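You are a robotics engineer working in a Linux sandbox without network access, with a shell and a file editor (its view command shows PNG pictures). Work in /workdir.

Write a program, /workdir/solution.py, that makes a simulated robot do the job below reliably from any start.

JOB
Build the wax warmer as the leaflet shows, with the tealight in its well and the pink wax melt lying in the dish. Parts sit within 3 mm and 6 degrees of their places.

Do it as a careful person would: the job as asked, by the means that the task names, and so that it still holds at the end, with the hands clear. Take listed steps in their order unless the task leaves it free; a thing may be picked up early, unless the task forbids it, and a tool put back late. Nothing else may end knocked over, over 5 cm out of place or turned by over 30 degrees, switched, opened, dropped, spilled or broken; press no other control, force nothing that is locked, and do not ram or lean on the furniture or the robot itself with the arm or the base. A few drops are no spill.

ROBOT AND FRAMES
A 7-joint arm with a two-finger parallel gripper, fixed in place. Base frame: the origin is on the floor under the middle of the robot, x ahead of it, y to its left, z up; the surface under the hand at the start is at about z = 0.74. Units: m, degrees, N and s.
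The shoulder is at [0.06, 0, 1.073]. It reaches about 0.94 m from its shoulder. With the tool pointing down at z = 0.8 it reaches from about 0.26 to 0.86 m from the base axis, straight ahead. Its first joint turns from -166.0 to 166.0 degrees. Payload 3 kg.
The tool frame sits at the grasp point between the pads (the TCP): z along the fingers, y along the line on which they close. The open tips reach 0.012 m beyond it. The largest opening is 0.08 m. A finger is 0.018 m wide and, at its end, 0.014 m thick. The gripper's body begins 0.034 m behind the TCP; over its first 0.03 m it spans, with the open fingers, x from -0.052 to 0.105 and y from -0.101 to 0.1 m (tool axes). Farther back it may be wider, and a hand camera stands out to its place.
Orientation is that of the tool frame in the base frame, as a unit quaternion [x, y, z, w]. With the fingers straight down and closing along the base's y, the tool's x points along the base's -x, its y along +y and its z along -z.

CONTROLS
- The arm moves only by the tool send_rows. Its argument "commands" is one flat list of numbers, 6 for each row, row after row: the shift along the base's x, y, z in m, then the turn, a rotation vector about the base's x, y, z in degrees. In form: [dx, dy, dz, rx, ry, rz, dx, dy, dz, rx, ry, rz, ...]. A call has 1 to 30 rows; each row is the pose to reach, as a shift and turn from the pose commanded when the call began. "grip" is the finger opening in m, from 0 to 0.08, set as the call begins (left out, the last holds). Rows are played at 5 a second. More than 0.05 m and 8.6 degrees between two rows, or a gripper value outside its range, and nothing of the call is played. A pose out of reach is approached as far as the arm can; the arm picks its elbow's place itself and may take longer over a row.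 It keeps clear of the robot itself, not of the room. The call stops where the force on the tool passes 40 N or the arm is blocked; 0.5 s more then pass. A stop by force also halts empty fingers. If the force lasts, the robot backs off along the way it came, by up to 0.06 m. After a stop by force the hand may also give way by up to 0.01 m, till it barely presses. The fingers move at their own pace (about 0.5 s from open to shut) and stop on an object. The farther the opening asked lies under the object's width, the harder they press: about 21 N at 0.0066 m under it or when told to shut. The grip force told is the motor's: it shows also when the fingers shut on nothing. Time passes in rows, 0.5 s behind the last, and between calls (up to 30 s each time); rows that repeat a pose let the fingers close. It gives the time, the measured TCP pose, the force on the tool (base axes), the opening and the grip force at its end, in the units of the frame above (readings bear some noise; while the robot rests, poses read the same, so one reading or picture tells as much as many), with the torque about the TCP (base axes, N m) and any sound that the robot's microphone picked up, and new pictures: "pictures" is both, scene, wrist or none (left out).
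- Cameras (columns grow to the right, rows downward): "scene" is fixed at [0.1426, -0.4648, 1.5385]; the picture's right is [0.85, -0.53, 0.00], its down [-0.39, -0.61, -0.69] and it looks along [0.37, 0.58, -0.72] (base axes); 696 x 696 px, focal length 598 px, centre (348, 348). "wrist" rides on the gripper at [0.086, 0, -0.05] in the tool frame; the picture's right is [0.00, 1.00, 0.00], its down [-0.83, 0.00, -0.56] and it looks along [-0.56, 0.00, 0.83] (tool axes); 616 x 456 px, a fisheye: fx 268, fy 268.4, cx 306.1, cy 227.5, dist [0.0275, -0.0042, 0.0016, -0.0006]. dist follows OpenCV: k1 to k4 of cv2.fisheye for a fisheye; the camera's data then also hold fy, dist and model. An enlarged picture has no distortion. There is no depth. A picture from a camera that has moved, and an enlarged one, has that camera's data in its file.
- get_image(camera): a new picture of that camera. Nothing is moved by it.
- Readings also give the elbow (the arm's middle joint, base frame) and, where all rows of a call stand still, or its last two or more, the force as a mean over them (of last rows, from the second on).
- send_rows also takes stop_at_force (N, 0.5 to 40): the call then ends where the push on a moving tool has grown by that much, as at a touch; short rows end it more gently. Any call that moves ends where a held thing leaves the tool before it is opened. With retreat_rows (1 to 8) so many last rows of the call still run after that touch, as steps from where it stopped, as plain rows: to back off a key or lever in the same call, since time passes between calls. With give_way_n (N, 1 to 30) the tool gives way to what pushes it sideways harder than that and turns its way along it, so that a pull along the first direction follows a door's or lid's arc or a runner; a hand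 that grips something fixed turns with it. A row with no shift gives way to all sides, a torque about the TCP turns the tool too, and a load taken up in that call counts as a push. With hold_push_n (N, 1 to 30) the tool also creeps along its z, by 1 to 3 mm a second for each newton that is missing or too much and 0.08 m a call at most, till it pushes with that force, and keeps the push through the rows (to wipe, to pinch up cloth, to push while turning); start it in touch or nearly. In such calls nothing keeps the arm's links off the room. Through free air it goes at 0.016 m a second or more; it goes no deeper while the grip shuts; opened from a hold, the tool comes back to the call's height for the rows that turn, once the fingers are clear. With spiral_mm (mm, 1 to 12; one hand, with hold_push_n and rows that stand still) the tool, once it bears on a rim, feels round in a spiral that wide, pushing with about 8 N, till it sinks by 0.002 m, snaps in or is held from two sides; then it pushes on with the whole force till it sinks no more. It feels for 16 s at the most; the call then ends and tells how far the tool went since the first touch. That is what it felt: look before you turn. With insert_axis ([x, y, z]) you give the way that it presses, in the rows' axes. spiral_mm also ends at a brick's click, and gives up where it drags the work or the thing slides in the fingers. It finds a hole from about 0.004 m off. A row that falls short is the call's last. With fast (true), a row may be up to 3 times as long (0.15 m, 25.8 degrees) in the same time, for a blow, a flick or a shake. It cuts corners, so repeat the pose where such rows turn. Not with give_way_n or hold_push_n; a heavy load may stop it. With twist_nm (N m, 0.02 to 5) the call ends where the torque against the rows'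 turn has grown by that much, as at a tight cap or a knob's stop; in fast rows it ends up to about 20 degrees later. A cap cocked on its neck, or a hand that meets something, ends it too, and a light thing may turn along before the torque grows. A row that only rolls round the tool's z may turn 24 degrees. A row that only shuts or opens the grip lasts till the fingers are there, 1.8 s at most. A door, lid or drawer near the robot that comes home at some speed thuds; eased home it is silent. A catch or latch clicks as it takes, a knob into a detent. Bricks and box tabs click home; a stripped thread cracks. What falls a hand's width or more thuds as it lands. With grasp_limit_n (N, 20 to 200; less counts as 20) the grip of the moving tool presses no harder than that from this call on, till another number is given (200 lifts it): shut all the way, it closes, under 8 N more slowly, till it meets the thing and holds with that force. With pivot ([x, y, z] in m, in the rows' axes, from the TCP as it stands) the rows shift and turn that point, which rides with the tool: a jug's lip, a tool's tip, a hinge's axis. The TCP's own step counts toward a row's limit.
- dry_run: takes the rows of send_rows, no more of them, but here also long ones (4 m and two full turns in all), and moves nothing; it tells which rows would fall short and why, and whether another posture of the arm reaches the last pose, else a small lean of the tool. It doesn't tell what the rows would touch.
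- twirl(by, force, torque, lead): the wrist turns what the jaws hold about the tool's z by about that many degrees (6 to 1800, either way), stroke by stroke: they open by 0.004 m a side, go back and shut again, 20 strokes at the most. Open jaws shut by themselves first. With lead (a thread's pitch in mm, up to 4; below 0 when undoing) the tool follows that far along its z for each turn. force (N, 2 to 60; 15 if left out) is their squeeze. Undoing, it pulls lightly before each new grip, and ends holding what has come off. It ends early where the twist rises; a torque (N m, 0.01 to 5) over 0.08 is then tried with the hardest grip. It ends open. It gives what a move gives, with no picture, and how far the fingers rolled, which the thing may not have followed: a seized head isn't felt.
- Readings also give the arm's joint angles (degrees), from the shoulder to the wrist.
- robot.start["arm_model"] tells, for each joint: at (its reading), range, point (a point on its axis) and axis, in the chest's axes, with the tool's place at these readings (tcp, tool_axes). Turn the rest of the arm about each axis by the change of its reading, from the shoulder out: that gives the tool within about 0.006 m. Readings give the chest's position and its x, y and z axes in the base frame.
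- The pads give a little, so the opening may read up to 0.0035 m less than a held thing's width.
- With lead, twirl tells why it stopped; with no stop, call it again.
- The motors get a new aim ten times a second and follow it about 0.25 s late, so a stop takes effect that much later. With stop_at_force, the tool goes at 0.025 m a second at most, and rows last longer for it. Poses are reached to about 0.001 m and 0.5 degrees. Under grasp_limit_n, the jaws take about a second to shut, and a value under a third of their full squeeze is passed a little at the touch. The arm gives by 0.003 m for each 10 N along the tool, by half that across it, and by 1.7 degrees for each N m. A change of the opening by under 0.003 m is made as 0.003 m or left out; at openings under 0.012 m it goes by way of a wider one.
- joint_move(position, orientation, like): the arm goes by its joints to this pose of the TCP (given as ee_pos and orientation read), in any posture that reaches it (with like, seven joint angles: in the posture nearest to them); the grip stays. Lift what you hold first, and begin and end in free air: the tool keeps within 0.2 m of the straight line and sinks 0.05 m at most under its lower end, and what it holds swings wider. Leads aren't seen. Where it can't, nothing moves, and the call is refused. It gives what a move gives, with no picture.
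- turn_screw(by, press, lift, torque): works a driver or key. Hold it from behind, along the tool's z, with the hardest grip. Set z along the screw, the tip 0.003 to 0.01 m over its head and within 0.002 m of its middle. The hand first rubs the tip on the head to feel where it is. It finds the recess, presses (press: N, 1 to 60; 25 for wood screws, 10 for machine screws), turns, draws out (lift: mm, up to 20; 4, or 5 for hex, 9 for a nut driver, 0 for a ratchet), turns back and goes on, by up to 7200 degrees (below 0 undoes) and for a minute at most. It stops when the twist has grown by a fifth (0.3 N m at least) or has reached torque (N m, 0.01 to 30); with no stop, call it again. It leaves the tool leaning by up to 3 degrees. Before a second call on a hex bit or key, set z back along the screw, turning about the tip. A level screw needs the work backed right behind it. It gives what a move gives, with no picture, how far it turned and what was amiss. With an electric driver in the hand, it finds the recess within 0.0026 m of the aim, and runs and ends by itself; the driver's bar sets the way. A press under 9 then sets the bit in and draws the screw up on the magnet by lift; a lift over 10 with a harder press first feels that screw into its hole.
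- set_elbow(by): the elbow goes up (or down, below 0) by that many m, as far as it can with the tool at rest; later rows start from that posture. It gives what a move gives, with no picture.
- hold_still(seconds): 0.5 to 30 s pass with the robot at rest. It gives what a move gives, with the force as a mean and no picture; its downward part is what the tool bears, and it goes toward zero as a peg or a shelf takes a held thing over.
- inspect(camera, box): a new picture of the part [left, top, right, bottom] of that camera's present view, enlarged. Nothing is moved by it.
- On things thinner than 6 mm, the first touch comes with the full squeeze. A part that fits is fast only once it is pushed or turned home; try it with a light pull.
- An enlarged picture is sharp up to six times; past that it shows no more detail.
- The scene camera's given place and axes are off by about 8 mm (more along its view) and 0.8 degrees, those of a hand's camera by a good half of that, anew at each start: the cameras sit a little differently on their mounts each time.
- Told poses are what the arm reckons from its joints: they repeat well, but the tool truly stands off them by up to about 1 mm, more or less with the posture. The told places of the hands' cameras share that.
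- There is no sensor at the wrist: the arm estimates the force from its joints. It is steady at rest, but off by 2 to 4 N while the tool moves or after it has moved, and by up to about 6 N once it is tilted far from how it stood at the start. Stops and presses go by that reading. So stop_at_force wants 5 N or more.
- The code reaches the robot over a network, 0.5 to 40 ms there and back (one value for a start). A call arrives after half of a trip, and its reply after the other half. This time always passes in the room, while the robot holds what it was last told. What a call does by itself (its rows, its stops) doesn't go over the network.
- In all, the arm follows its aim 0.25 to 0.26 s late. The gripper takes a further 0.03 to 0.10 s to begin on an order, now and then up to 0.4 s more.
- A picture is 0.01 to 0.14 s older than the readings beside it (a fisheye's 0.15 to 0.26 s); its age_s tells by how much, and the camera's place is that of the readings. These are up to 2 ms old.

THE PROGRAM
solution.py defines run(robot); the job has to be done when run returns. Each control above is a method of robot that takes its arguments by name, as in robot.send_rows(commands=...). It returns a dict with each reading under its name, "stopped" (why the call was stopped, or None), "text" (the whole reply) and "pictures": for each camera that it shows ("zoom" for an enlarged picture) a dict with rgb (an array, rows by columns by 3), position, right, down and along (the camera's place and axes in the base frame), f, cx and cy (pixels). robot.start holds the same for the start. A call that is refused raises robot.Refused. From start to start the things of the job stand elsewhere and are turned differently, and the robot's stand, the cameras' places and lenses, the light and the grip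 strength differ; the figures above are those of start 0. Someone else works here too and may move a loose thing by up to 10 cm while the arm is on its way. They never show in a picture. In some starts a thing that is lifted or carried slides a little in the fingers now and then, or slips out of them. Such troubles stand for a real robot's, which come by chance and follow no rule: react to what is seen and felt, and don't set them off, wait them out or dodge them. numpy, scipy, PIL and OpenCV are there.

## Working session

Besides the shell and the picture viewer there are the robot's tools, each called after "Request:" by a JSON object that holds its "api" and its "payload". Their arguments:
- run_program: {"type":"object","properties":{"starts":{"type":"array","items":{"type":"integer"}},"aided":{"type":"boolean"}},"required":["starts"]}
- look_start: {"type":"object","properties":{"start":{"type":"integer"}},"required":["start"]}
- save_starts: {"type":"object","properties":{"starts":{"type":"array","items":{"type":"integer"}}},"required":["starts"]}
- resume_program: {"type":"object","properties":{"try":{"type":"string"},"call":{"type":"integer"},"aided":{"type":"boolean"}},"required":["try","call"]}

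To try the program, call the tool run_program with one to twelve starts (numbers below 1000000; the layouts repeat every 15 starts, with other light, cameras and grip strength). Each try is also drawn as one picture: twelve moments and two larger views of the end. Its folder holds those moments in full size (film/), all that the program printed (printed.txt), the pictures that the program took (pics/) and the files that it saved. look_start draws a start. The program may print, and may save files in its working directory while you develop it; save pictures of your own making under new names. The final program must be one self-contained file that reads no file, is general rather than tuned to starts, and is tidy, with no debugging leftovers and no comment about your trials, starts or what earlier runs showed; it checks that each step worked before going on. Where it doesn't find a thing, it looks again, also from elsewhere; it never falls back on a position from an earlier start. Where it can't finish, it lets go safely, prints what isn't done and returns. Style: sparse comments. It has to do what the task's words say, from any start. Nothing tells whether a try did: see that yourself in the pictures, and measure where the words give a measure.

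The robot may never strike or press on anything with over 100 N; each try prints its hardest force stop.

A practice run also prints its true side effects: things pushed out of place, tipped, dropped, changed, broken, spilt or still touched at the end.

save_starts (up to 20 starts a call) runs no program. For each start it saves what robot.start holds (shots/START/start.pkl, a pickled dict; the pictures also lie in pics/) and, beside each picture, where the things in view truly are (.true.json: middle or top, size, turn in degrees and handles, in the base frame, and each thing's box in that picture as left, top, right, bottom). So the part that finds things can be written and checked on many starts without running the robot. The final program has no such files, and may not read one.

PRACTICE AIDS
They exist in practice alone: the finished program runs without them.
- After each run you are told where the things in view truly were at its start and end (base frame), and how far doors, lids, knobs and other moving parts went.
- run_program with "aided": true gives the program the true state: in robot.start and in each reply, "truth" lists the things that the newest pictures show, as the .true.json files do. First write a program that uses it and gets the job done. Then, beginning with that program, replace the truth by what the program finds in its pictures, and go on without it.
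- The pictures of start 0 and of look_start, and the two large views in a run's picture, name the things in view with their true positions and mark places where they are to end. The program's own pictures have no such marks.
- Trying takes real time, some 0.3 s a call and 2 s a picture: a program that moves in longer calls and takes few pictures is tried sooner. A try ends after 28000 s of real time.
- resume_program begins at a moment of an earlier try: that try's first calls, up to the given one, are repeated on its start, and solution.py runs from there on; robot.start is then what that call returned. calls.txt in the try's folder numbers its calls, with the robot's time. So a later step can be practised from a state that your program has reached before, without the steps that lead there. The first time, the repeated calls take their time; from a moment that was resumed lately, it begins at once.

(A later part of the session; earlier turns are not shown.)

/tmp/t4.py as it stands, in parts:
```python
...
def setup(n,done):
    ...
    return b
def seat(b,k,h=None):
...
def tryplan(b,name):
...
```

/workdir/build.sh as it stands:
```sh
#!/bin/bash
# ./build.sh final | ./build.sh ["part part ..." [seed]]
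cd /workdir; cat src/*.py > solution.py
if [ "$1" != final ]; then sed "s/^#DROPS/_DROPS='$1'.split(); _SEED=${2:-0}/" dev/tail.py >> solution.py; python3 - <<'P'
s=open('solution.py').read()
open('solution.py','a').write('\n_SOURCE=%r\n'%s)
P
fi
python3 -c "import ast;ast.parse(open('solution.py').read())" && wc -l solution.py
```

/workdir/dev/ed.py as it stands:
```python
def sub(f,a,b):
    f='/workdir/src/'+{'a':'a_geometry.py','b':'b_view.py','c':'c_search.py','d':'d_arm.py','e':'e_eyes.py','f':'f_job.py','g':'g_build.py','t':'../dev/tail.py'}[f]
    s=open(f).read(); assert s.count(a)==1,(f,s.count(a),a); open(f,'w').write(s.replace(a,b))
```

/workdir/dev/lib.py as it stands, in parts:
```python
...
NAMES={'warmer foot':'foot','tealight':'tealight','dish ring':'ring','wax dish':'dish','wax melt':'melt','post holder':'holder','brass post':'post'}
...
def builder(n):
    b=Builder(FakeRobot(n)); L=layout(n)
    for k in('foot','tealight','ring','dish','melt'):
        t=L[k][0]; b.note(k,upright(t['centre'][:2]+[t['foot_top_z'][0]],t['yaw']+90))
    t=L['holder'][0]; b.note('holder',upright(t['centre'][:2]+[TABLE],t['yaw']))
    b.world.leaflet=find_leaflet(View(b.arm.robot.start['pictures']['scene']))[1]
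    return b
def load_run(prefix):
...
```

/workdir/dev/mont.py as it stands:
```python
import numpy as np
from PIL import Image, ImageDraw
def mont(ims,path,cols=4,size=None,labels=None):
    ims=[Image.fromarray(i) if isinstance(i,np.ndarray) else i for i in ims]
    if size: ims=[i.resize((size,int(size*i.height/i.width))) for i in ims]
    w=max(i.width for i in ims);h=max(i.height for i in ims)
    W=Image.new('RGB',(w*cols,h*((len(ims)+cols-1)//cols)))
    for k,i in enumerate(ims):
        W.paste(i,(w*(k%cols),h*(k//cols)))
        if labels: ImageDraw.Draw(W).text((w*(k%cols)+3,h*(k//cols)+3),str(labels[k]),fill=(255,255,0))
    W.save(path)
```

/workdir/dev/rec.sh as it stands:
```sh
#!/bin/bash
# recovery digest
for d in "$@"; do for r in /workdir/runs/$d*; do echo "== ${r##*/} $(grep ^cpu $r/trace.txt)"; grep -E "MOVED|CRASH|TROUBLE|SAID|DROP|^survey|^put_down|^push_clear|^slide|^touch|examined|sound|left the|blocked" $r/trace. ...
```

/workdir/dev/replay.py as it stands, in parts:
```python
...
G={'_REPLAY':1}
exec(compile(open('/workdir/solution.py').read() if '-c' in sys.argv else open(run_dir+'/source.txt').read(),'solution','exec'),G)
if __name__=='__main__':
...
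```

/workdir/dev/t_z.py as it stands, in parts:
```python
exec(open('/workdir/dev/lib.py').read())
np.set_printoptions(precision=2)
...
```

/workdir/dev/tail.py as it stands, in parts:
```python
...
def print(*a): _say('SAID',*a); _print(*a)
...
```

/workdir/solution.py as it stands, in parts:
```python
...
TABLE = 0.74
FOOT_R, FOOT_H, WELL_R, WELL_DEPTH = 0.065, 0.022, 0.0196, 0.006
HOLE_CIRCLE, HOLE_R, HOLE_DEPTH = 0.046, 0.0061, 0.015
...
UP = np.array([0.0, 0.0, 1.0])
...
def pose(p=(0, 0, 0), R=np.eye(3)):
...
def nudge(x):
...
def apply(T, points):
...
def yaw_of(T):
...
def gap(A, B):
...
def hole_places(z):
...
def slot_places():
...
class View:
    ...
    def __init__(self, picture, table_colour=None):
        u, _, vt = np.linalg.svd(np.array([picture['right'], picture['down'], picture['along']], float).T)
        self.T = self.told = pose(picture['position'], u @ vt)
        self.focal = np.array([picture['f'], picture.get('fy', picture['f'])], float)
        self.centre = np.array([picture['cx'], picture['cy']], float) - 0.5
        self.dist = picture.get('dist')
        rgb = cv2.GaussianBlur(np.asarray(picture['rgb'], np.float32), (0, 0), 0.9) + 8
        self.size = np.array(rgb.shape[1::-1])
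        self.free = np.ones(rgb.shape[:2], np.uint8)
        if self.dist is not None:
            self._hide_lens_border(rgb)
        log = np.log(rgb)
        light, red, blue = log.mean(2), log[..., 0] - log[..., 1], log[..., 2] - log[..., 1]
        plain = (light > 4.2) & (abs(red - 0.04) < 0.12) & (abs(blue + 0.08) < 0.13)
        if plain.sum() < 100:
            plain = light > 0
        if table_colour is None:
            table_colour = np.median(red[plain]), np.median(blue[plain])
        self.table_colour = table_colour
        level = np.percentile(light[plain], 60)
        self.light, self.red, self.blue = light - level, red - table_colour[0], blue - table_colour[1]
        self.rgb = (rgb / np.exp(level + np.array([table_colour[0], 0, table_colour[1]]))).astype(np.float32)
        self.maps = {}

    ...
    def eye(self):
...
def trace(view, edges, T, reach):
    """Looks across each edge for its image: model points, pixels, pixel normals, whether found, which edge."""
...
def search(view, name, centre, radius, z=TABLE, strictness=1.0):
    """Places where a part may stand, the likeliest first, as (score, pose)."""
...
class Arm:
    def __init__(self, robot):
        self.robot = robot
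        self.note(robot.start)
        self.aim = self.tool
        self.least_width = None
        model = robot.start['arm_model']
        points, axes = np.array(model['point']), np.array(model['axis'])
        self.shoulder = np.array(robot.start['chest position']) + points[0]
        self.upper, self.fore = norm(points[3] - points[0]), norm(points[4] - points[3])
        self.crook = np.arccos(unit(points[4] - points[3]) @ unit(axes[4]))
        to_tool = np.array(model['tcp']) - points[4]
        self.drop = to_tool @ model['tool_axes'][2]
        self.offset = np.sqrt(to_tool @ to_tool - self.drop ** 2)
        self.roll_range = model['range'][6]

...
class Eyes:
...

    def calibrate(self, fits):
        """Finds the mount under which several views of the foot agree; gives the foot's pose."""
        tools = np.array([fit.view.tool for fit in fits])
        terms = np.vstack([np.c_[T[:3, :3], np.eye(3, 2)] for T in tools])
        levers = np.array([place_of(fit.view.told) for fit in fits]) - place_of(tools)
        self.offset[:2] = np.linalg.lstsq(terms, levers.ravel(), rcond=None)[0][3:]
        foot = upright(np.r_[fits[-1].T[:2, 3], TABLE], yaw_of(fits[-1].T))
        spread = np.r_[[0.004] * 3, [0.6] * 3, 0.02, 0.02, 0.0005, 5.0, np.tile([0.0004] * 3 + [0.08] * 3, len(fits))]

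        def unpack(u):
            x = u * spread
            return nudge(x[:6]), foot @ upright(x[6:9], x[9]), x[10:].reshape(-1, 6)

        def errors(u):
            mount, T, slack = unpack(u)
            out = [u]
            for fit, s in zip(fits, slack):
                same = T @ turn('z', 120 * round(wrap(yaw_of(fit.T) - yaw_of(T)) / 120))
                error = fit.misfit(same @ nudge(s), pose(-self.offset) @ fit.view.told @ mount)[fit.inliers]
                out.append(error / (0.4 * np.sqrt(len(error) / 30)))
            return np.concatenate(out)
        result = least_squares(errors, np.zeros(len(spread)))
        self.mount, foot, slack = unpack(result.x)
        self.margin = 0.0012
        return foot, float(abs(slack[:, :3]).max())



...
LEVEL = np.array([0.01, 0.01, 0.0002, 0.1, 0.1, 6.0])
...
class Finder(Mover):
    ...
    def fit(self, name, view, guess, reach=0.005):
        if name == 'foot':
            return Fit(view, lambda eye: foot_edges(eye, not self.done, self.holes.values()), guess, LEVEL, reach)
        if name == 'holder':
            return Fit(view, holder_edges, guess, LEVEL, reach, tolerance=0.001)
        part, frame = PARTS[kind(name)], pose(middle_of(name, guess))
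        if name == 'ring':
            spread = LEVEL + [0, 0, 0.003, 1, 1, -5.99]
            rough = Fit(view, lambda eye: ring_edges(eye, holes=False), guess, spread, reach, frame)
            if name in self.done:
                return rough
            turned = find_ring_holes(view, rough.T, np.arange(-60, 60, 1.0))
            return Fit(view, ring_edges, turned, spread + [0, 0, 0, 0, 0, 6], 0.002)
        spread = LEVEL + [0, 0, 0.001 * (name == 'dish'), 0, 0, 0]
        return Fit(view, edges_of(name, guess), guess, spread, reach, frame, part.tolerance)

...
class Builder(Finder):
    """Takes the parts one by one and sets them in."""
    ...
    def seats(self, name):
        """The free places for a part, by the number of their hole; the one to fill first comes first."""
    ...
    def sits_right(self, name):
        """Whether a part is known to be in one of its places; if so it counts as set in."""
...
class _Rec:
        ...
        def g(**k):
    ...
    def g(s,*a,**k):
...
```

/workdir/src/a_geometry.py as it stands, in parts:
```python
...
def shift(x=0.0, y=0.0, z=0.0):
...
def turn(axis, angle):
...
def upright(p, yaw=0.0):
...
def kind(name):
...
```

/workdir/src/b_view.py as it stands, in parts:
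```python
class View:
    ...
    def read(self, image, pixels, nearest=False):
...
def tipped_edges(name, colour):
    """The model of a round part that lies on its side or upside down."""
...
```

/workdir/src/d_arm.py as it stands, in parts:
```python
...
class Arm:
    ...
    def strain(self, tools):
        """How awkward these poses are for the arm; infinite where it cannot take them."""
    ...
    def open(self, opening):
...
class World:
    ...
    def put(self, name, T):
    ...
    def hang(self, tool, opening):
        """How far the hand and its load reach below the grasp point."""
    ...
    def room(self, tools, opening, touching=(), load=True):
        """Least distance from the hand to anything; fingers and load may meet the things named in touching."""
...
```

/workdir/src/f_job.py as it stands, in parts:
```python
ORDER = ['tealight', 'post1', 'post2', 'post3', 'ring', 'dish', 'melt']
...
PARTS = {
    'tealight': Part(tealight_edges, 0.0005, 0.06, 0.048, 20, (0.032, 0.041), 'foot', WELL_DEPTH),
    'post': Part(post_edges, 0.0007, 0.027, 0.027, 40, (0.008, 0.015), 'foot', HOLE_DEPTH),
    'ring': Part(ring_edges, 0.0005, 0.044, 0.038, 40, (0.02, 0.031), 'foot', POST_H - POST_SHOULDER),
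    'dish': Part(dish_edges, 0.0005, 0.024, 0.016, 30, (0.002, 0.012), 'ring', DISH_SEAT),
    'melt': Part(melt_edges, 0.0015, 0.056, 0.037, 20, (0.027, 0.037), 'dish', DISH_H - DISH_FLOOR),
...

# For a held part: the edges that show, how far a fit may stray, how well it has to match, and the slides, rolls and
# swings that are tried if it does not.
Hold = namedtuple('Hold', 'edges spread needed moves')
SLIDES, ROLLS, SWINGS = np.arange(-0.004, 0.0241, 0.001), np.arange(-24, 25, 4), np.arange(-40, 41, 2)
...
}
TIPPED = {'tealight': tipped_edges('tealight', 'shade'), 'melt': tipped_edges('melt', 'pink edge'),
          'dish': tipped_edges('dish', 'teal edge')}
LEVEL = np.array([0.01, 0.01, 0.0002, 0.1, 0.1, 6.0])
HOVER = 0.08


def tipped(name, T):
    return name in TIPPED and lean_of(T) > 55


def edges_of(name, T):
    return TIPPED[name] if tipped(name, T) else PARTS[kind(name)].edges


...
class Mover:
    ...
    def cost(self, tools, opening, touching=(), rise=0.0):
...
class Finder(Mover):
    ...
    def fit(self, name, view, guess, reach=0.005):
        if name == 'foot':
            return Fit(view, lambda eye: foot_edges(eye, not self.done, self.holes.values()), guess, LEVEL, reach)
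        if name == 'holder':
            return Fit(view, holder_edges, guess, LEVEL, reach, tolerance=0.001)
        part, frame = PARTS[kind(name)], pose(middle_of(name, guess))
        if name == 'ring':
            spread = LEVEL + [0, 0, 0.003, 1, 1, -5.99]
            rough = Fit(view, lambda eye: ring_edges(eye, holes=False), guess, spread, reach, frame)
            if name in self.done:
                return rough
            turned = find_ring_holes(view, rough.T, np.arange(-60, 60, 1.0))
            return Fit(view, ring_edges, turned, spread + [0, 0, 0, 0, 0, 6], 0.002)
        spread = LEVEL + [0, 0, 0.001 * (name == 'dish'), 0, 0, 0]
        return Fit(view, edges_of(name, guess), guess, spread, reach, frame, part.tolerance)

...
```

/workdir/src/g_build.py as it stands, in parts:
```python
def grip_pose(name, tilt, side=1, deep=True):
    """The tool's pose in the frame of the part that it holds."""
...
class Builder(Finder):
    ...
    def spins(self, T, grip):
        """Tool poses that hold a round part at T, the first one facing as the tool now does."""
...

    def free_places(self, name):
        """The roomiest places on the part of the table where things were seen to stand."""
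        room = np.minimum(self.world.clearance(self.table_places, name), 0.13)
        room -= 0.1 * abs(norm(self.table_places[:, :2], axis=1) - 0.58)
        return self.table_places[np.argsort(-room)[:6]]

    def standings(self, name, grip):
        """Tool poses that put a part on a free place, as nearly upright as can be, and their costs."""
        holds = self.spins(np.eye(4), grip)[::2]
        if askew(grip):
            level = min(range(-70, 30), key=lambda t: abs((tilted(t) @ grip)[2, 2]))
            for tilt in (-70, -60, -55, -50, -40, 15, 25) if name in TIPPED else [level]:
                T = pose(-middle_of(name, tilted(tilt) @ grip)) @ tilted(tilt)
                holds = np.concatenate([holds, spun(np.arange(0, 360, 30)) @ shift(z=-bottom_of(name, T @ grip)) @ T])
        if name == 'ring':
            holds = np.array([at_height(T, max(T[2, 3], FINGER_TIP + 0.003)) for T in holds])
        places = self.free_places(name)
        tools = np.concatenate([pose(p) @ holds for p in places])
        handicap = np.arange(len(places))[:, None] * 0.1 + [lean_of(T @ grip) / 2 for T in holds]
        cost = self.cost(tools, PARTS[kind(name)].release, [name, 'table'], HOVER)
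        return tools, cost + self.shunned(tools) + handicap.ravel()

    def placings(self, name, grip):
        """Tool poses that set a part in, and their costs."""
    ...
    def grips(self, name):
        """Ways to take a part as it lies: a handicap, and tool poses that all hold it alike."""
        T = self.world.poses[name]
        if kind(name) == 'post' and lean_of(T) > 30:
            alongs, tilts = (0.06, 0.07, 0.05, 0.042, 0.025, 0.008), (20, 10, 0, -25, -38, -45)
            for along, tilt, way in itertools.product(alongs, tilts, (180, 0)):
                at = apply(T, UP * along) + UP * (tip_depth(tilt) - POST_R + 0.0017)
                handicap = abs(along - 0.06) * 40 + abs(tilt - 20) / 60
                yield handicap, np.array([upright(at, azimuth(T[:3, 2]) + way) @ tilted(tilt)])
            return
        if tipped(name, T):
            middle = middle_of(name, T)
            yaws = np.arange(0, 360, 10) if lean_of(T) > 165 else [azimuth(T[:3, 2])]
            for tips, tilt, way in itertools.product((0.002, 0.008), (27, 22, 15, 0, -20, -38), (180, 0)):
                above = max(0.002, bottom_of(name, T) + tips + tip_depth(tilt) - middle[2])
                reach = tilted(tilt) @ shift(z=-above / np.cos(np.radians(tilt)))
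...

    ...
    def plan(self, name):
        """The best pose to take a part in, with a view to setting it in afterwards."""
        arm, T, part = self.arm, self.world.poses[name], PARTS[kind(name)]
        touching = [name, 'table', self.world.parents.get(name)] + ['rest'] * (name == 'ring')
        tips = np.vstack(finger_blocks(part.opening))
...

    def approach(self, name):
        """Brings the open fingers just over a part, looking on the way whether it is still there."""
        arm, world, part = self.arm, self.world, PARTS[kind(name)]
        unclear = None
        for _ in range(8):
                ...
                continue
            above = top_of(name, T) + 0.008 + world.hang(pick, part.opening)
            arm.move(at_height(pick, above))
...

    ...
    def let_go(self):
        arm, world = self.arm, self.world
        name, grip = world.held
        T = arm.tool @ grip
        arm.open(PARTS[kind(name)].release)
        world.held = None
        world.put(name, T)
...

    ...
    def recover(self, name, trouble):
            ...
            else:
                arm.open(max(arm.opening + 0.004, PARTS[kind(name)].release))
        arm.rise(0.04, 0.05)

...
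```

```bash
cd /workdir && N=30 dev/rec.sh 023
```

```text
== 023_start26 cpu 56 calls 291
DROP 4 14
MOVED dish ring [0.613, 0.365, 0.755] -43.0 0
ex True [611.9 366.6 752. ] lean 0.0 yaw -90
TROUBLE Missed the fingers met something on the way to the ring
ex True [611.8 366.8 752. ] lean 0.0 yaw -180
DROP 12 19
MOVED wax dish [0.518, 0.349, 0.755] 152.0 0
ex True [516.6 349.6 740. ] lean 0.0 yaw -0
DROP 11 14
MOVED wax melt [0.462, 0.459, 0.841] -13.0 0
ex True [460.3 459.9 833. ] lean 0.0 yaw 90
slide_melt
ex True [463.8 460.9 832.3] lean 0.0 yaw 90
TROUBLE Trouble the melt does not sit right
ex True [463.8 460.8 832.5] lean 0.0 yaw 90
slide_melt
== 023_start31 cpu 88 calls 343
DROP 13 18
MOVED dish ring [0.528, 0.585, 0.769] 82.0 11
ex True [527.1 585.3 766.9] lean 11.3 yaw -178
TROUBLE Hemmed the ring cannot be reached
push_clear ring
ex False 
survey
ex True [525.6 583.4 766.4] lean 11.8 yaw 1
TROUBLE Hemmed the ring cannot be reached
push_clear ring
MOVED dish ring [0.528, 0.58, 0.769] 84.0 12
ex False 
survey
ex True [526.9 580.1 766. ] lean 12.5 yaw 88
TROUBLE Hemmed the ring cannot be reached
push_clear ring
ex True [527.9 580.9 765.8] lean 12.5 yaw -1
TROUBLE Hemmed the ring cannot be reached
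push_clear ring
ex False 
survey
ex True [527.  580.3 765.9] lean 12.5 yaw 1
TROUBLE Hemmed the ring cannot be reached
push_clear ring
MOVED dish ring [0.507, 0.574, 0.769] 92.0 11
ex True [506.3 574.7 766.7] lean 11.0 yaw 0
TROUBLE Hemmed the ring cannot be reached
push_clear ring
ex True [506.4 574.9 766.6] lean 11.1 yaw -178
TROUBLE Hemmed the ring cannot be reached
== 023_start32 cpu 54 calls 327
ex True [318.3 529.1 756.4] lean 0.0 yaw -136
#113 t169 rows18  [271.7 666.6 916.3] F [-0.1 -1.6 -0.4] w0.0 heard: thud | stopped in row 9: the held thing left the tool
ex True [270.7 681.6 746. ] lean 90.0 yaw -93
put_down
touch_down
ex True [231.2 704.4 746. ] lean 90.0 yaw -90
put_down
touch_down
#155 t243 rows28  [219.6 663.4 849.5] F [ 0.6 -1.3  0.3] w0.0 heard: thud | stopped in row 27: the held thing left the tool
ex True [225.9 663.2 740. ] lean 0.0 yaw 0
DROP 11 14
MOVED dish ring [0.33, 0.523, 0.835] -20.0 0
ex True [329.5 522.1 832. ] lean 0.0 yaw 90
DROP 7 20
MOVED wax dish [0.557, 0.368, 0.755] -50.0 0
ex True [556.1 367.8 740. ] lean 0.0 yaw 90
DROP 6 13
MOVED wax melt [0.36, 0.624, 0.748] -147.0 0
ex True [359.3 624.5 740. ] lean 0.0 yaw -179
== 023_start33 cpu 53 calls 270
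ex True [566.7 190.7 755.5] lean 0.0 yaw 87
DROP 7 13
MOVED dish ring [0.585, 0.099, 0.757] -93.0 15
ex True [585.1  99.6 754.2] lean 14.7 yaw 89
DROP 17 20
MOVED wax dish [0.566, 0.185, 0.842] 42.0 16
ex True [565.9 181.3 826.5] lean 15.1 yaw -89
DROP 9 13
MOVED wax melt [0.585, 0.221, 0.859] 22.0 0
ex True [584.6 221.2 849.6] lean 0.0 yaw -2
== 023_start34 cpu 211 calls 477
touch_down
DROP 11 14
MOVED dish ring [0.555, 0.078, 0.835] -122.0 0
ex True [555.6  78.8 831.8] lean 0.0 yaw 180
DROP 11 21
MOVED wax dish [0.664, -0.15, 0.755] -1.0 180
ex True [ 664.3 -149.3  768.5] lean 180.0 yaw -152
ex True [ 664.5 -149.5  768.5] lean 180.0 yaw -138
TROUBLE Missed the fingers met something on the way to the dish
ex True [ 664.2 -149.4  768.5] lean 180.0 yaw -147
TROUBLE Missed the fingers met something on the way to the dish
ex True [ 664.9 -149.5  768.5] lean 180.0 yaw -117
ex True [ 664.8 -149.5  768.5] lean 180.0 yaw -118
TROUBLE Missed the fingers met something on the way to the dish
ex True [ 665.1 -149.7  768.5] lean 180.0 yaw -121
TROUBLE Missed the fingers met something on the way to the dish
ex True [ 665.1 -149.3  768.5] lean 180.0 yaw 175
ex True [ 665.1 -149.4  768.5] lean 180.0 yaw -178
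TROUBLE Missed the fingers met something on the way to the dish
ex True [ 665.  -149.6  768.5] lean 180.0 yaw -145
ex True [ 665.4 -149.6  768.5] lean 180.0 yaw -108
TROUBLE Missed the fingers met something on the way to the dish
ex True [ 665.  -149.5  768.5] lean 180.0 yaw -156
ex True [ 665.1 -149.5  768.5] lean 180.0 yaw -130
TROUBLE Missed the fingers met something on the way to the dish
ex True [ 665.4 -149.5  768.5] lean 180.0 yaw -122
ex True [ 665.5 -149.6  768.5] lean 180.0 yaw -117
TROUBLE Missed the fingers met something on the way to the dish
ex True [ 665.7 -149.5  768.5] lean 180.0 yaw -123
ex True [ 665.4 -149.2  768.5] lean 180.0 yaw -175
```

```bash
cd /workdir && cat /tmp/t4.py; grep -E "joint fit|examined" runs/023_start31/trace.txt | head -8 | cut -c1-170; grep -A12 "^slide_melt" runs/023_start26/trace.txt | head -14 | cut -c1-170
```

```text
exec(open('dev/lib.py').read())
def setup(n,done):
    b=builder(n); places = [np.r_[T[:2, 3], TABLE] for k, T in b.world.poses.items() if kind(k) != 'post']
    b.table_places = np.array([(a + c + d) / 3 for a, c, d in itertools.combinations_with_replacement(places, 3)])
    return b
def seat(b,k,h=None):
    s=b.seats(k); h=h if h is not None else next(iter(s)); b.world.forget(k); b.world.put(k,s[h]); assert b.sits_right(k)
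def tryplan(b,name):
    t0=time.time(); T=b.world.poses[name]
    try:
        p=b.plan(name); g=inv(p)@T; tools,c=b.placings(name,g); G=tools[c.argmin()]
        print(name,'pick tilt %.0f at %s'%(np.degrees(np.arcsin(-p[2,0])),apply(inv(T),place_of(p))*1e3),'put lean %.0f cost %.1f'%(lean_of(G@g),c.min()),'%.1fs'%(time.time()-t0))
    except Trouble as e: print(name,e)
b=setup(26,0); seat(b,'tealight')
P=apply(b.world.poses['foot'],hole_places(0))
for k,xy in(('post1',(.429,.483)),('post2',(.509,.482))): seat(b,k,int(norm(P[:,:2]-xy,axis=1).argmin()))
b.world.forget('post3'); b.world.put('post3',upright([.490,.4235,.768],86)@turn('y',90)); tryplan(b,'post3')
b=setup(31,0)
for k in ORDER[:4]: seat(b,k)
b.world.put('ring',upright([.54,.57,.764],-46)@turn('y',20)@shift(z=-.003)); tryplan(b,'ring')
b.world.put('ring',upright([.51,.605,.832],-46)); tryplan(b,'ring')
b=setup(26,0); seat(b,'tealight')
for k,xy in(('post1',(.429,.483)),('post2',(.509,.482))): seat(b,k,int(norm(P[:,:2]-xy,axis=1).argmin()))
b.world.forget('post3'); b.world.put('post3',upright([.490,.4235,.768],86)@turn('y',90))
print([(c[0],np.round(c[1:],3)) for c in b.world.columns() if c[0] in('foot','tealight','post1','post2')])
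for h,p in b.grips('post3'):
    r=b.world.room(p,.027,['post3','table'],False)[0]
    if r>-.004: print('%.1f room %.4f strain %.1f'%(h,r,b.arm.strain(p)[0]),np.round(p[0,:3,3],3),np.round(p[0,:3,2],2), b.placings('post3',inv(p[0])@b.world.poses['post3'])[1].min())
    joint fit125 0.73 [526.9 585.3 765.8] lean 11.8 yaw 1 dish ring ERR[-0.7 -0.2 -0.3] tilt11
    joint fit127 0.71 [526.9 585.3 765.8] lean 11.8 yaw -1 dish ring ERR[-0.7 -0.2 -0.3] tilt11
    joint fit129 0.71 [526.9 585.3 765.8] lean 11.7 yaw 88 dish ring ERR[-0.7 -0.2 -0.3] tilt11
    joint fit131 0.73 [526.9 585.3 765.8] lean 11.8 yaw -177 dish ring ERR[-0.7 -0.1 -0.3] tilt11
    joint fit133 0.72 [526.9 585.3 765.8] lean 11.8 yaw -89 dish ring ERR[-0.7 -0.2 -0.3] tilt11
    joint fit135 0.70 [527.1 585.3 766.9] lean 11.3 yaw 1 dish ring ERR[-0.5 -0.1  0.9] tilt11
    joint fit137 0.70 [527.1 585.3 766.9] lean 11.3 yaw 1 dish ring ERR[-0.5 -0.1  0.9] tilt11
    joint fit139 0.69 [527.1 585.3 766.9] lean 11.3 yaw -1 dish ring ERR[-0.5 -0.1  0.9] tilt11
slide_melt
  #249 t381 rows5 {'grip': 0.0, 'grasp_limit_n': 30} [459.9 459.8 981.1] F [-2.2 -0.4  0.4] w0.0 
  #250 t383 rows7  [460.3 459.8 892.4] F [-1.8  0.6  0.6] w0.0 
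  #251 t385 rows5 {'stop_at_force': 7.0} [460.4 459.9 865.6] F [-1.3 -0.6  1.1] w0.0 
  #252 t388 rows14 {'stop_at_force': 5} [460.6 459.8 862.2] F [-1.1 -0.8  2.6] w0.0 stopped in row 11: force
  #253 t391 rows12 {'hold_push_n': 5} [467.  461.3 862.2] F [-2.4 -1.   4. ] w0.0 
  #254 t393 rows9  [467.5 461.3 900.8] F [-0.8 -0.3 -0.8] w0.0 
  #255 t394 rows2 {'grip': 0.037} [467.5 461.3 900.8] F [-0.6 -0.4 -0.7] w37.0 
confirm dish
    fit372 @256 fit ring zoom q0.93 e0.93 n71 [467.7 461.1 823.9] lean 2.2 yaw 30 d[ 0.2 -0.1 -0.2] ERR[-1.2  1.2 -0.1] tilt0
    fit373 @257 confirm dish zoom q0.97 e0.98 n204 [468.  460.  819.9] lean 0.2 yaw 30 d[ 0.3 -1.1 -1. ] ERR[-1.   1.  -1.6] tilt0
confirm melt
    fit374 @258 fit dish zoom q0.97 e0.97 n203 [468. 460. 820.] lean 0.0 yaw 28 d[ 0.3 -1.2 -0.9] ERR[-1.   1.  -1.5] tilt0
--
```

View /workdir/runs/023_start31/film.png

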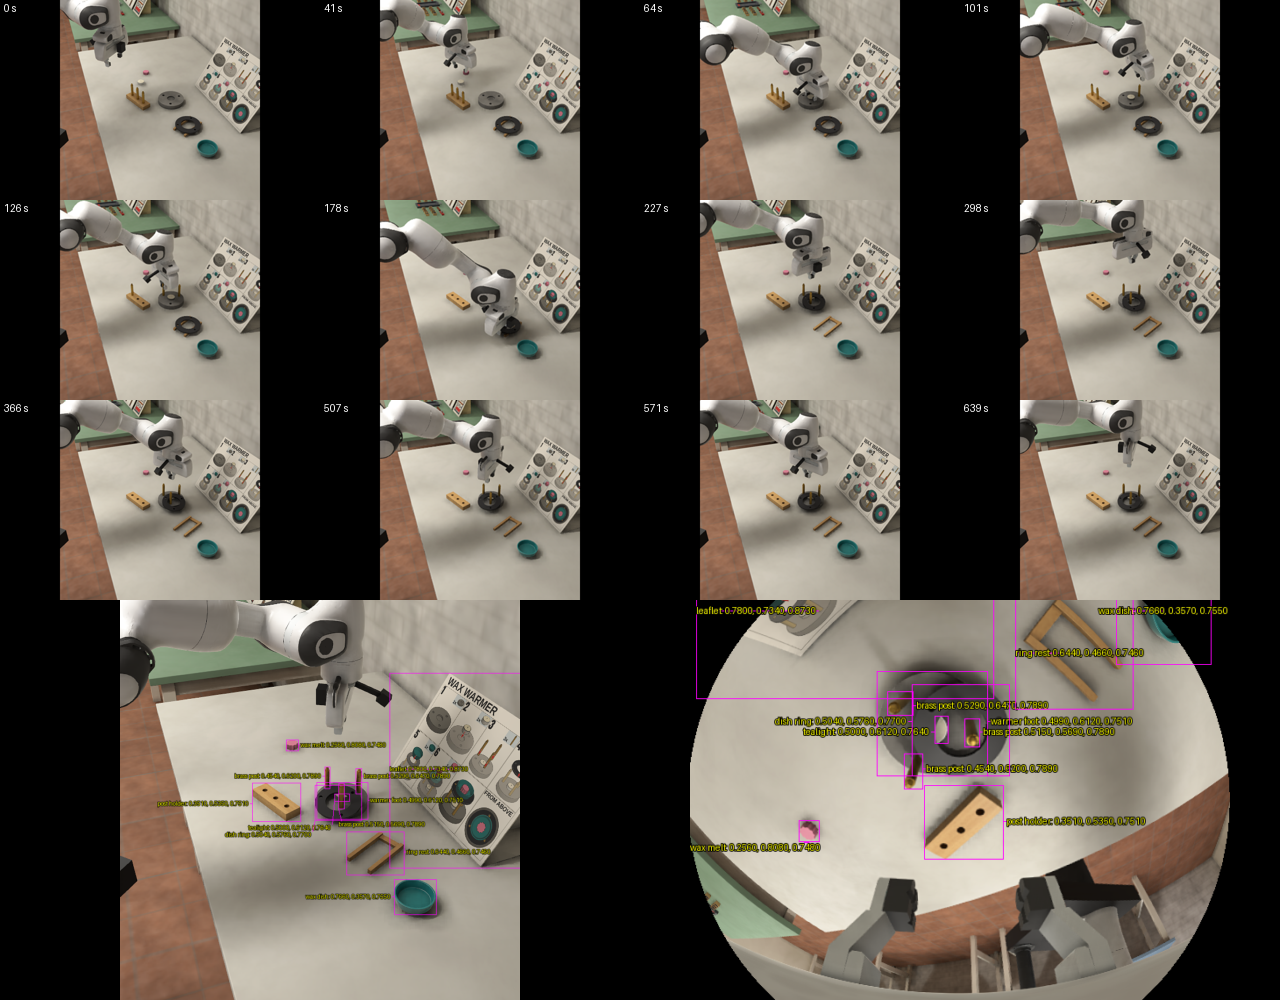

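```bash
cd /workdir && cat > /tmp/t5.py <<'E'
exec(open('/tmp/t4.py').read().split("b=setup(26,0)")[0])
b=setup(31,0)
for k in ORDER[:4]: seat(b,k)
b.world.poses['rest']=upright([.644,.466,.74],-18)
LOG,F=load_run('023_start31'); T=F[139]['T']; T=shift(.5271-T[0,3],.5853-T[1,3],0)@T
b.world.put('ring',T); print(T)
tryplan(b,'ring')
for deep in (True,False):
  for tilt in (0,-20,-30,-38,-48,-58,19,27):
    for side in (1,-1):
        p=b.spins(T,inv(grip_pose('ring',tilt,side,deep)))
        r=b.world.room(p,.044,['ring','table','rest'],False); st=b.arm.strain(p)
        r2=np.where(np.isfinite(st),r,-1); i=r2.argmax()
        print(deep,tilt,side,'best %.4f reachable %.4f'%(r.max(),r2.max()),'place %.1f'%b.placings('ring',inv(p[i])@T)[1].min())
E
python3 /tmp/t5.py
```

```text
[[ 0.9891  0.0326  0.1433  0.5271]
 [-0.0134  0.991  -0.1332  0.5853]
 [-0.1464  0.1298  0.9807  0.7667]
 [ 0.      0.      0.      1.    ]]
ring the ring cannot be reached
True 0 1 best -0.0027 reachable -0.0027 place 0.1
True 0 -1 best -0.0027 reachable -0.0027 place 0.5
True -20 1 best -0.0022 reachable -0.0035 place 0.7
True -20 -1 best -0.0026 reachable -0.0033 place 0.7
True -30 1 best -0.0026 reachable -0.0030 place 1.6
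True -30 -1 best -0.0028 reachable -0.0031 place 1.7
True -38 1 best -0.0033 reachable -0.0040 place 3.2
True -38 -1 best -0.0033 reachable -0.0033 place inf
True -48 1 best -0.0039 reachable -0.0044 place 4.0
True -48 -1 best -0.0035 reachable -0.0035 place 5.0
True -58 1 best -0.0075 reachable -0.0075 place 44.1
True -58 -1 best -0.0075 reachable -0.0080 place 44.3
True 19 1 best -0.0025 reachable -0.0028 place 0.7
True 19 -1 best -0.0022 reachable -0.0036 place 0.4
True 27 1 best -0.0022 reachable -0.0027 place 1.3
True 27 -1 best -0.0020 reachable -0.0048 place 3.3
False 0 1 best -0.0008 reachable -0.0010 place 0.5
False 0 -1 best -0.0008 reachable -0.0008 place 0.4
False -20 1 best -0.0005 reachable -0.0005 place 0.3
False -20 -1 best -0.0003 reachable -0.0018 place 0.8
False -30 1 best 0.0039 reachable -0.0006 place 1.9
False -30 -1 best 0.0000 reachable -0.0021 place 0.6
False -38 1 best -0.0006 reachable -0.0008 place 1.7
False -38 -1 best 0.0022 reachable -0.0029 place 3.3
False -48 1 best -0.0026 reachable -0.0035 place 3.8
False -48 -1 best 0.0005 reachable -0.0024 place 4.8
False -58 1 best -0.0038 reachable -0.0038 place 44.1
False -58 -1 best -0.0022 reachable -0.0022 place 44.3
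False 19 1 best -0.0002 reachable -0.0002 place 0.5
False 19 -1 best -0.0003 reachable -0.0003 place 0.0
False 27 1 best 0.0017 reachable -0.0026 place 0.6
False 27 -1 best 0.0016 reachable -0.0017 place 1.4
```

```bash
cd /workdir && python3 - <<'E'
exec(open('dev/ed.py').read())
sub('f','''def edges_of(name, T):
    return TIPPED[name] if tipped(name, T) else PARTS[kind(name)].edges
''','''def part_of(name, T):
    return TIPPED[name] if tipped(name, T) else PARTS[kind(name)]
''')
sub('f','''TIPPED = {'tealight': tipped_edges('tealight', 'shade'), 'melt': tipped_edges('melt', 'pink edge'),
          'dish': tipped_edges('dish', 'teal edge')}
''','')
sub('f','''

# For a held part''','''
TIPPED = {
    'tealight': PARTS['tealight']._replace(edges=tipped_edges('tealight', 'shade')),
    'dish': PARTS['dish']._replace(edges=tipped_edges('dish', 'teal edge'), opening=0.08, widths=(0.058, 0.078)),
    'melt': PARTS['melt']._replace(edges=tipped_edges('melt', 'pink edge')),
}

# For a held part''')
s=open('src/f_job.py').read()
s=s.replace("edges_of(name, guess)","part_of(name, guess).edges").replace("edges_of(name, T)","part_of(name, T).edges")
open('src/f_job.py','w').write(s)
sub('g',"arm, T, part = self.arm, self.world.poses[name], PARTS[kind(name)]\n        touching","arm, T = self.arm, self.world.poses[name]\n        part = part_of(name, T)\n        touching")
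sub('g',"""        arm, world, part = self.arm, self.world, PARTS[kind(name)]
        unclear = None""","""        arm, world = self.arm, self.world
        unclear = None""")
sub('g',"world.hang(pick, part.opening)","world.hang(pick, arm.opening)")
sub('g',"""        arm, world, part = self.arm, self.world, PARTS[kind(name)]
        arm.open(part.opening)""","""        arm, world = self.arm, self.world
        part = part_of(name, world.poses[name])
        arm.open(part.opening)""")
sub('g',"cost = self.cost(tools, PARTS[kind(name)].release, [name, 'table'], HOVER)","cost = self.cost(tools, self.release(name), [name, 'table'], HOVER)")
sub('g',"        arm.open(PARTS[kind(name)].release)\n        world.held","        arm.open(self.release(name))\n        world.held")
sub('g',"arm.open(max(arm.opening + 0.004, PARTS[kind(name)].release))","arm.open(self.release(name))")
sub('g',"    def free_places(self","""    def release(self, name):
        return 0.08 if self.arm.opening > 0.056 else max(PARTS[kind(name)].release, self.arm.opening + 0.004)

    def free_places(self""")
sub('g',"""            for tips, tilt, way in itertools.product((0.002, 0.008), (27, 22, 15, 0, -20, -38), (180, 0)):""",
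"""            heights = [0.013] if name == 'dish' else [0.002, 0.008]
            for tips, tilt, way in itertools.product(heights, (27, 22, 15, 0, -20, -38), (180, 0)):""")
E
grep -n "edges_of\|TIPPED" src/*.py dev/*.py | cut -c1-150
cat > /tmp/t6.py <<'E'
exec(open('/tmp/t4.py').read().split("b=setup(26,0)")[0])
b=setup(34,0)
for k in ORDER[:5]: seat(b,k)
b.world.put('dish',upright([.664,-.15,.7685])@turn('y',180)); b.arm.opening=.08; tryplan(b,'dish')
E
python3 /tmp/t6.py; ./build.sh "ring dish melt" 2
```

```text
src/f_job.py:15:TIPPED = {
src/f_job.py:37:    return name in TIPPED and lean_of(T) > 55
src/f_job.py:41:    return TIPPED[name] if tipped(name, T) else PARTS[kind(name)]
src/g_build.py:69:            for tilt in (-70, -60, -55, -50, -40, 15, 25) if name in TIPPED else [level]:
dish pick tilt 27 at [ 3.4464 -5.9694  0.722 ] put lean 83 cost 43.9 1.7s
2175 solution.py
```

Request:
{"api": "run_program", "payload": {"starts": [34], "aided": true}}

```text
start 34: the program ran to its end; ended at 410 s after 286 calls; force stops 0; side effects: none; picture: runs/024_start34/film.png
truly, at the start (base frame, m): warmer foot middle [0.558, 0.088, 0.751], turned -4.0 degrees; brass post middle [0.685, 0.293, 0.788], turned -81.0 degrees; brass post middle [0.692, 0.248, 0.788], turned -81.0 degrees; brass post middle [0.699, 0.204, 0.788], turned -81.0 degrees; tealight middle [0.699, 0.014, 0.748], turned 11.0 degrees; dish ring middle [0.52, -0.07, 0.755], turned -74.0 degrees; wax dish middle [0.609, -0.322, 0.755], turned 98.0 degrees; wax melt middle [0.511, 0.232, 0.748], turned -165.0 degrees; post holder middle [0.692, 0.248, 0.751], turned -81.0 degrees
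truly, at the end (base frame, m): warmer foot middle [0.557, 0.088, 0.751], turned -4.0 degrees; brass post middle [0.516, 0.068, 0.789], turned -91.0 degrees; brass post middle [0.595, 0.062, 0.789], turned -121.0 degrees; tealight middle [0.557, 0.089, 0.764], turned 21.0 degrees; dish ring middle [0.557, 0.088, 0.827], turned -125.0 degrees; wax dish middle [0.556, 0.088, 0.835], turned 169.0 degrees; wax melt middle [0.558, 0.088, 0.841], turned -136.0 degrees; ring rest middle [0.516, -0.069, 0.746], turned -95.0 degrees; post holder middle [0.692, 0.248, 0.751], turned -81.0 degrees; leaflet middle [0.897, 0.02, 0.873], turned -93.0 degrees
```

```bash
cd /workdir && N=30 dev/rec.sh 024; awk '/DROP/{n++} n==2' runs/024_start34/trace.txt | grep -v "joint fit" | head -48 | cut -c1-150
```

```text
== 024_start34 cpu 45 calls 281
DROP 11 14
MOVED dish ring [0.554, 0.079, 0.835] -122.0 0
ex True [554.3  79.2 831.9] lean 0.0 yaw 180
#181 t257 rows8  [ 610.6 -282.3  790.6] F [ 0.8 -0.5 -1.5] w0.0 stopped in row 6: the held thing left the tool
ex True [ 609.9 -322.7  740. ] lean 0.0 yaw -0
DROP 11 21
MOVED wax dish [0.58, -0.125, 0.762] 127.0 17
ex True [ 578.4 -120.9  747.2] lean 16.7 yaw -2
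DROP 10 13
MOVED wax melt [0.51, 0.233, 0.748] -176.0 0
ex True [509.9 232.7 740. ] lean 0.0 yaw -1
DROP on purpose row 11 21
  #201 t294 rows21  [558.1 -33.5 884.7] F [ 0.2 -0.6 -0.9] w0.0 
TROUBLE Dropped it slipped out of the fingers
recover dish
  #202 t295 rows2 {'grip': 0.016} [558.1 -33.5 884.7] F [ 0.2 -0.6 -0.9] w16.0 
  #203 t297 rows9  [557.5 -33.7 924.8] F [-0.3 -1.8 -1.7] w16.0 
find dish
examine dish
  #204 t299 rows9  [578.2 -66.9 906.1] F [ 0.4  0.3 -0.3] w16.0 
  MOVED wax dish [0.61, -0.323, 0.755] [0.58, -0.125, 0.762] 101.0 127.0 17
  #206 t304 rows18  [578.7 -67.1 906.1] F [ 0.4 -1.  -0.9] w16.0 
  #208 t310 rows6  [ 579.5 -125.   900.1] F [ 1.2 -1.4 -1.3] w16.0 
  #210 t314 rows18  [ 579.7 -125.4  900.2] F [ 1.3 -0.8 -1. ] w16.0 
    examined True [ 578.4 -120.9  747.2] lean 16.7 yaw -2
pick dish
  #212 t316 rows2 {'grip': 0.024} [ 579.7 -125.4  900.3] F [ 1.3 -0.8 -0.9] w24.0 
  #213 t318 rows7  [579.7 -91.1 864. ] F [ 2.2 -1.4 -0.4] w24.0 
    fit306 @214 fit dish zoom q0.94 e0.94 n195 [ 578.4 -121.   746.9] lean 16.7 yaw -2 d[ 0.1 -0.1 -0.2] ERR[ 0.2  0.3 -1.2] tilt17
  #215 t320 rows7  [580.  -90.9 807. ] F [ 0.1 -2.3 -1.2] w24.0 
    fit307 @216 fit dish zoom q0.84 e0.85 n151 [ 578.4 -121.1  747. ] lean 16.7 yaw -2 d[-0.  -0.1  0. ] ERR[ 0.2  0.1 -1.1] tilt17 x5
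  #217 t322 rows3  [580.  -90.9 807.2] F [ 0.1 -2.4 -1.2] w24.0 
  #218 t324 rows5 {'stop_at_force': 7.0} [580.3 -91.  784.1] F [ 0.  -2.2 -1. ] w24.0 
  #219 t326 rows5 {'grip': 0.0, 'grasp_limit_n': 30} [580.1 -90.9 784. ] F [-0.3 -2.2 -0.9] w4.8 
  #220 t328 rows8  [580.1 -90.7 808.4] F [-0.3 -1.5 -3.3] w4.8 
line_up dish
  #221 t331 rows15  [529.9 116.  887.3] F [ 1.6 -1.5 -1.9] w4.8 
    fit313 @222 fit ring zoom q0.82 e0.58 n72 [557.3  88.7 824.1] lean 4.1 yaw -34 d[-3.5  2.2  0.1] ERR[0.5 0.7 0.1] tilt0 x5
    fit317 @223 fit dish wide q0.74 e0.73 n105 [558.6  88.3 859. ] lean 0.2 yaw 38 d[ 1.2  0.4 -0.9] ERR[ 1.5  0.3 -1.5] tilt0
  #224 t333 rows3  [528.3 115.6 889. ] F [ 1.7 -1.4 -3.2] w4.8 
  #225 t334 rows5 {'stop_at_force': 7.0} [528.5 115.7 866.4] F [ 1.2 -0.8 -0.8] w4.8 
  #226 t335 rows2  [528.5 115.7 866.2] F [ 1.2 -0.3 -0.8] w4.8 
    fit318 @227 fit ring zoom q0.73 e0.44 n52 [557.5  88.7 825. ] lean 4.1 yaw -34 d[0.2 0.1 0.9] ERR[0.7 0.8 1. ] tilt0 x5
    fit323 @228 fit dish wide q0.77 e0.72 n108 [557.3  87.9 838.4] lean 0.2 yaw 38 d[ 1.4  0.4 -0.3] ERR[ 1.2 -0.  -1.1] tilt0
  #229 t337 rows3  [528.4 115.7 863. ] F [ 1.  -0.2 -1.3] w4.8 
  #230 t339 rows9 {'stop_at_force': 7.0} [528.9 115.7 847.9] F [0.2 0.2 1.4] w4.8 
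  #231 t340 rows2 {'grip': 0.016} [528.4 116.1 846.7] F [ 1.5 -0.2  0.6] w15.8 
  #232 t342 rows7  [528.6 115.8 894. ] F [-0.1 -2.5 -1.4] w15.8 
confirm dish
    fit324 @233 fit ring zoom q0.97 e0.97 n78 [557.5  88.8 824.5] lean 4.0 yaw -34 d[-0.   0.  -0.5] ERR[0.7 0.8 0.5] tilt0
    fit325 @234 confirm dish zoom q0.98 e0.97 n184 [555.6  88.4 820.4] lean 0.1 yaw -34 d[-1.8 -0.4 -1. ] ERR[-0.3  0.4 -0.1] tilt0
pick melt
  #235 t343 rows2 {'grip': 0.056} [528.6 115.8 894. ] F [-0.1 -2.5 -1.5] w55.8 
  #236 t347 rows16  [510.7 233.3 841.1] F [ 0.5 -1.1 -0.9] w55.8 
    fit326 @237 fit melt zoom q0.90 e0.91 n117 [510.4 232.8 740. ] lean 0.0 yaw 2 d[-0.4 -0.6 -0. ] ERR[-0.6  0.8  0.5] tilt0 x5
  #238 t350 rows8  [510.1 232.7 777.1] F [-0.5 -1.6 -0.3] w55.8 
    fit331 @239 fit melt zoom q0.89 e0.91 n115 [510.3 232.6 739.9] lean 0.0 yaw 0 d[-0.1 -0.2 -0.1] ERR[-0.7  0.6  0.4] tilt0 x5
  #240 t351 rows3  [510.1 232.7 777.2] F [-0.5 -1.5 -0.3] w55.8 
  #241 t352 rows4 {'stop_at_force': 7.0} [510.5 231.8 761.3] F [ 1.  -2.8 -0.6] w55.8 
```

```bash
cd /workdir && python3 - <<'E'
exec(open('dev/ed.py').read())
sub('f','''            spread = LEVEL + [0, 0, 0.003, 1, 1, -5.99]
            rough''','''            spread = LEVEL + ([0, 0, 0.001, 0, 0, -5.99] if name in self.done else [0, 0, 0.003, 1, 1, -5.99])
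            rough''')
sub('t',"#DROPS\n","""#DROPS
_STATE=None
#STATE
if _STATE:
    def _cal(s):
        s.eyes.offset=np.array(_STATE['offset'])/1e3; s.eyes.mount=nudge(np.r_[np.array(_STATE['mount'])/1e3,np.array(_STATE['rot'])/10]); s.eyes.margin=.0012
        s.eyes.table_colour=_STATE['colour']; w=s.world; w.leaflet=np.array(_STATE['leaflet'])
        for k,T in _STATE['poses'].items(): w.poses[k]=np.array(T)
        for k in _STATE['done']:
            for h,T in s.seats(k).items():
                if kind(k)!='post' or gap(T,w.poses[k])<.01: w.put(k,T); assert s.sits_right(k),k; break
        for k in ORDER:
            if k not in s.done and kind(k)=='post' and k!=_STATE['lost']: w.parents[k]='holder'
        s.lost.add(_STATE['lost']); s.middle=np.array(_STATE['middle'])
    Builder.calibrate=_cal; _ts=Builder.take_stock; Builder.take_stock=lambda s,v,n: v and _ts(s,v,n)
    _rec0=_Rec.__init__
    def _rec(s,r):
        st=dict(r.hold_still(seconds=.5)); st['pictures']={c:r.get_image(camera=c)['pictures'][c] for c in('scene','wrist')}; st['arm_model']=_STATE['arm_model']; st['chest position']=_STATE['chest']
        class R:
            start=st
            def __getattr__(q,n): return getattr(r,n)
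        _rec0(s,R())
    _Rec.__init__=_rec
""")
E
cat > dev/state.py <<'E'
# state.py RUN call done_count  -> patches solution.py so that it can be resumed there
import re
exec(open('/workdir/dev/lib.py').read())
run,call,nd=sys.argv[1],int(sys.argv[2]),int(sys.argv[3])
LOG,F=load_run(run); tr=open(f'/workdir/runs/{run}/trace.txt').read()
m=re.search(r'offset \[(.*?)\] mount \[(.*?)\] \[(.*?)\]',tr); v=[[float(x) for x in g.split()] for g in m.groups()]
m=re.findall(r'leaflet \[(.*?)\] lean \S+ yaw (\S+)',tr)[0]; leaf=upright(np.array([float(x) for x in m[0].split()])/1e3,float(m[1]))
poses={}
for f in F:
    if f['call']<=call and f['q']>.6 and f['who'] in('fit','calibrate') and f['name'] in('foot','holder','tealight','ring','dish','melt'): poses[f['name']]=f['T']
T={}
for n,k,c in LOG[:call+1]:
    t=c.get('truth') or []
    for x in (t['things'] if isinstance(t,dict) else t): T[x['name']]=x
H=dict(foot=.022,tealight=.016,ring=.006,dish=.029,melt=.017,holder=.022)
for a,k in NAMES.items():
    if k in H and k not in('foot','holder') and a in T: poses[k]=upright(np.array(T[a]['centre'])-UP*H[k]/2)
poses['foot']=upright(np.r_[poses['foot'][:2,3],TABLE],yaw_of(poses['foot']))
poses['rest']=upright(T['ring rest']['centre'][:2]+[TABLE],T['ring rest']['yaw'])
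P=apply(poses['foot'],hole_places(FOOT_H-HOLE_DEPTH)); P=P[np.argsort(-norm(P[:,:2],axis=1))]
for i in range(3): poses[f'post{i+1}']=upright(P[i]) if i+1<nd else poses['holder']@pose(slot_places()[i]) if i+1>nd else upright([*P[i][:2],TABLE])
s0=LOG[0][2]; sc=s0['pictures']['scene']; eye,al=np.array(sc['position']),np.array(sc['along'])
S=dict(offset=v[0],mount=v[1],rot=v[2],colour=tuple(float(x) for x in F[-1]['colour']),leaflet=leaf.tolist(),poses={k:x.tolist() for k,x in poses.items()},done=ORDER[:nd],lost=ORDER[nd],
       arm_model=s0['arm_model'],chest=list(s0['chest position']),middle=(eye+al*(TABLE-eye[2])/al[2]).tolist())
s=open('/workdir/solution.py').read(); open('/workdir/solution.py','w').write(s.replace('\n#STATE\n','\n_STATE=%r\n'%S,1))
print({k:(np.array(x)[:3,3]*1e3).round() for k,x in S['poses'].items()})
E
grep -n -A5 "DROP on purpose row 11 21" runs/023_start34/trace.txt | cut -c1-120; grep -A8 "DROP" runs/023_start31/trace.txt | cut -c1-120;  sed -n '195,210p' runs/023_start34/calls.txt | cut -c1-120
```

```text
232:DROP on purpose row 11 21
233-  #190 t270 rows21  [558.4 -33.4 884.7] F [ 0.6 -1.2 -1.7] w0.0 
234-TROUBLE Dropped it slipped out of the fingers
235-recover dish
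236-  #191 t271 rows2 {'grip': 0.016} [558.4 -33.4 884.7] F [ 0.7 -1.2 -1.7] w16.0 
237-  #192 t273 rows9  [558.3 -32.8 925. ] F [ 1.  -1.5 -1.2] w16.0 
DROP on purpose row 13 18
  #131 t186 rows18  [543.5 585.7 866.9] F [-0.6  1.1 -0.8] w0.0 
TROUBLE Dropped it slipped out of the fingers
recover ring
  #132 t187 rows2 {'grip': 0.038} [543.5 585.7 866.9] F [-0.7  1.  -0.8] w38.0 
  #133 t189 rows9  [543.7 585.3 907.4] F [ 0.3 -0.1  0.1] w38.0 
find ring
examine ring
  #134 t191 rows6  [505.  607.1 975.3] F [1.  1.5 0.7] w38.0 
195 270.7 s send_rows
196 273.0 s send_rows
197 275.4 s send_rows
198 275.4 s get_image
199 279.6 s send_rows
200 279.6 s get_image
201 287.8 s send_rows
202 287.9 s inspect
203 292.1 s send_rows
204 292.1 s inspect
205 294.8 s send_rows
206 301.4 s send_rows
207 301.5 s inspect
208 304.2 s send_rows
209 304.3 s get_image
210 308.5 s send_rows
```

```bash
cd /workdir && ./build.sh && python3 dev/state.py 023_start34 192 5
```

```text
2197 solution.py
{'foot': array([557.,  88., 740.]), 'tealight': array([557.,  88., 756.]), 'holder': array([692., 248., 740.]), 'ring': array([558.,  88., 824.]), 'dish': array([ 664., -150.,  740.]), 'melt': array([511., 232., 740.]), 'rest': array([516., -68., 740.]), 'post1': array([596.,  62., 747.]), 'post2': array([561., 134., 747.]), 'post3': array([516.,  68., 747.])}
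```

Request:
{"api": "resume_program", "payload": {"try": "023_start34", "call": 196, "aided": true}}

```text
start 34: the program ran to its end; ended at 476 s after 123 calls; force stops 0; side effects: none; picture: runs/025_start34/film.png
truly, at the start (base frame, m): warmer foot middle [0.558, 0.088, 0.751], turned -4.0 degrees; brass post middle [0.685, 0.293, 0.788], turned -81.0 degrees; brass post middle [0.692, 0.248, 0.788], turned -81.0 degrees; brass post middle [0.699, 0.204, 0.788], turned -81.0 degrees; tealight middle [0.699, 0.014, 0.748], turned 11.0 degrees; dish ring middle [0.52, -0.07, 0.755], turned -74.0 degrees; wax dish middle [0.609, -0.322, 0.755], turned 98.0 degrees; wax melt middle [0.511, 0.232, 0.748], turned -165.0 degrees; post holder middle [0.692, 0.248, 0.751], turned -81.0 degrees
truly, at the end (base frame, m): warmer foot middle [0.558, 0.088, 0.751], turned -4.0 degrees; brass post middle [0.516, 0.068, 0.789], turned -91.0 degrees; brass post middle [0.595, 0.062, 0.789], turned -113.0 degrees; tealight middle [0.557, 0.088, 0.764], turned 21.0 degrees; dish ring middle [0.557, 0.088, 0.827], turned -124.0 degrees; wax dish middle [0.557, 0.088, 0.835], turned -101.0 degrees; wax melt middle [0.557, 0.088, 0.841], turned -125.0 degrees; ring rest middle [0.516, -0.068, 0.746], turned -96.0 degrees; post holder middle [0.692, 0.248, 0.751], turned -81.0 degrees; leaflet middle [0.897, 0.02, 0.873], turned -93.0 degrees
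```

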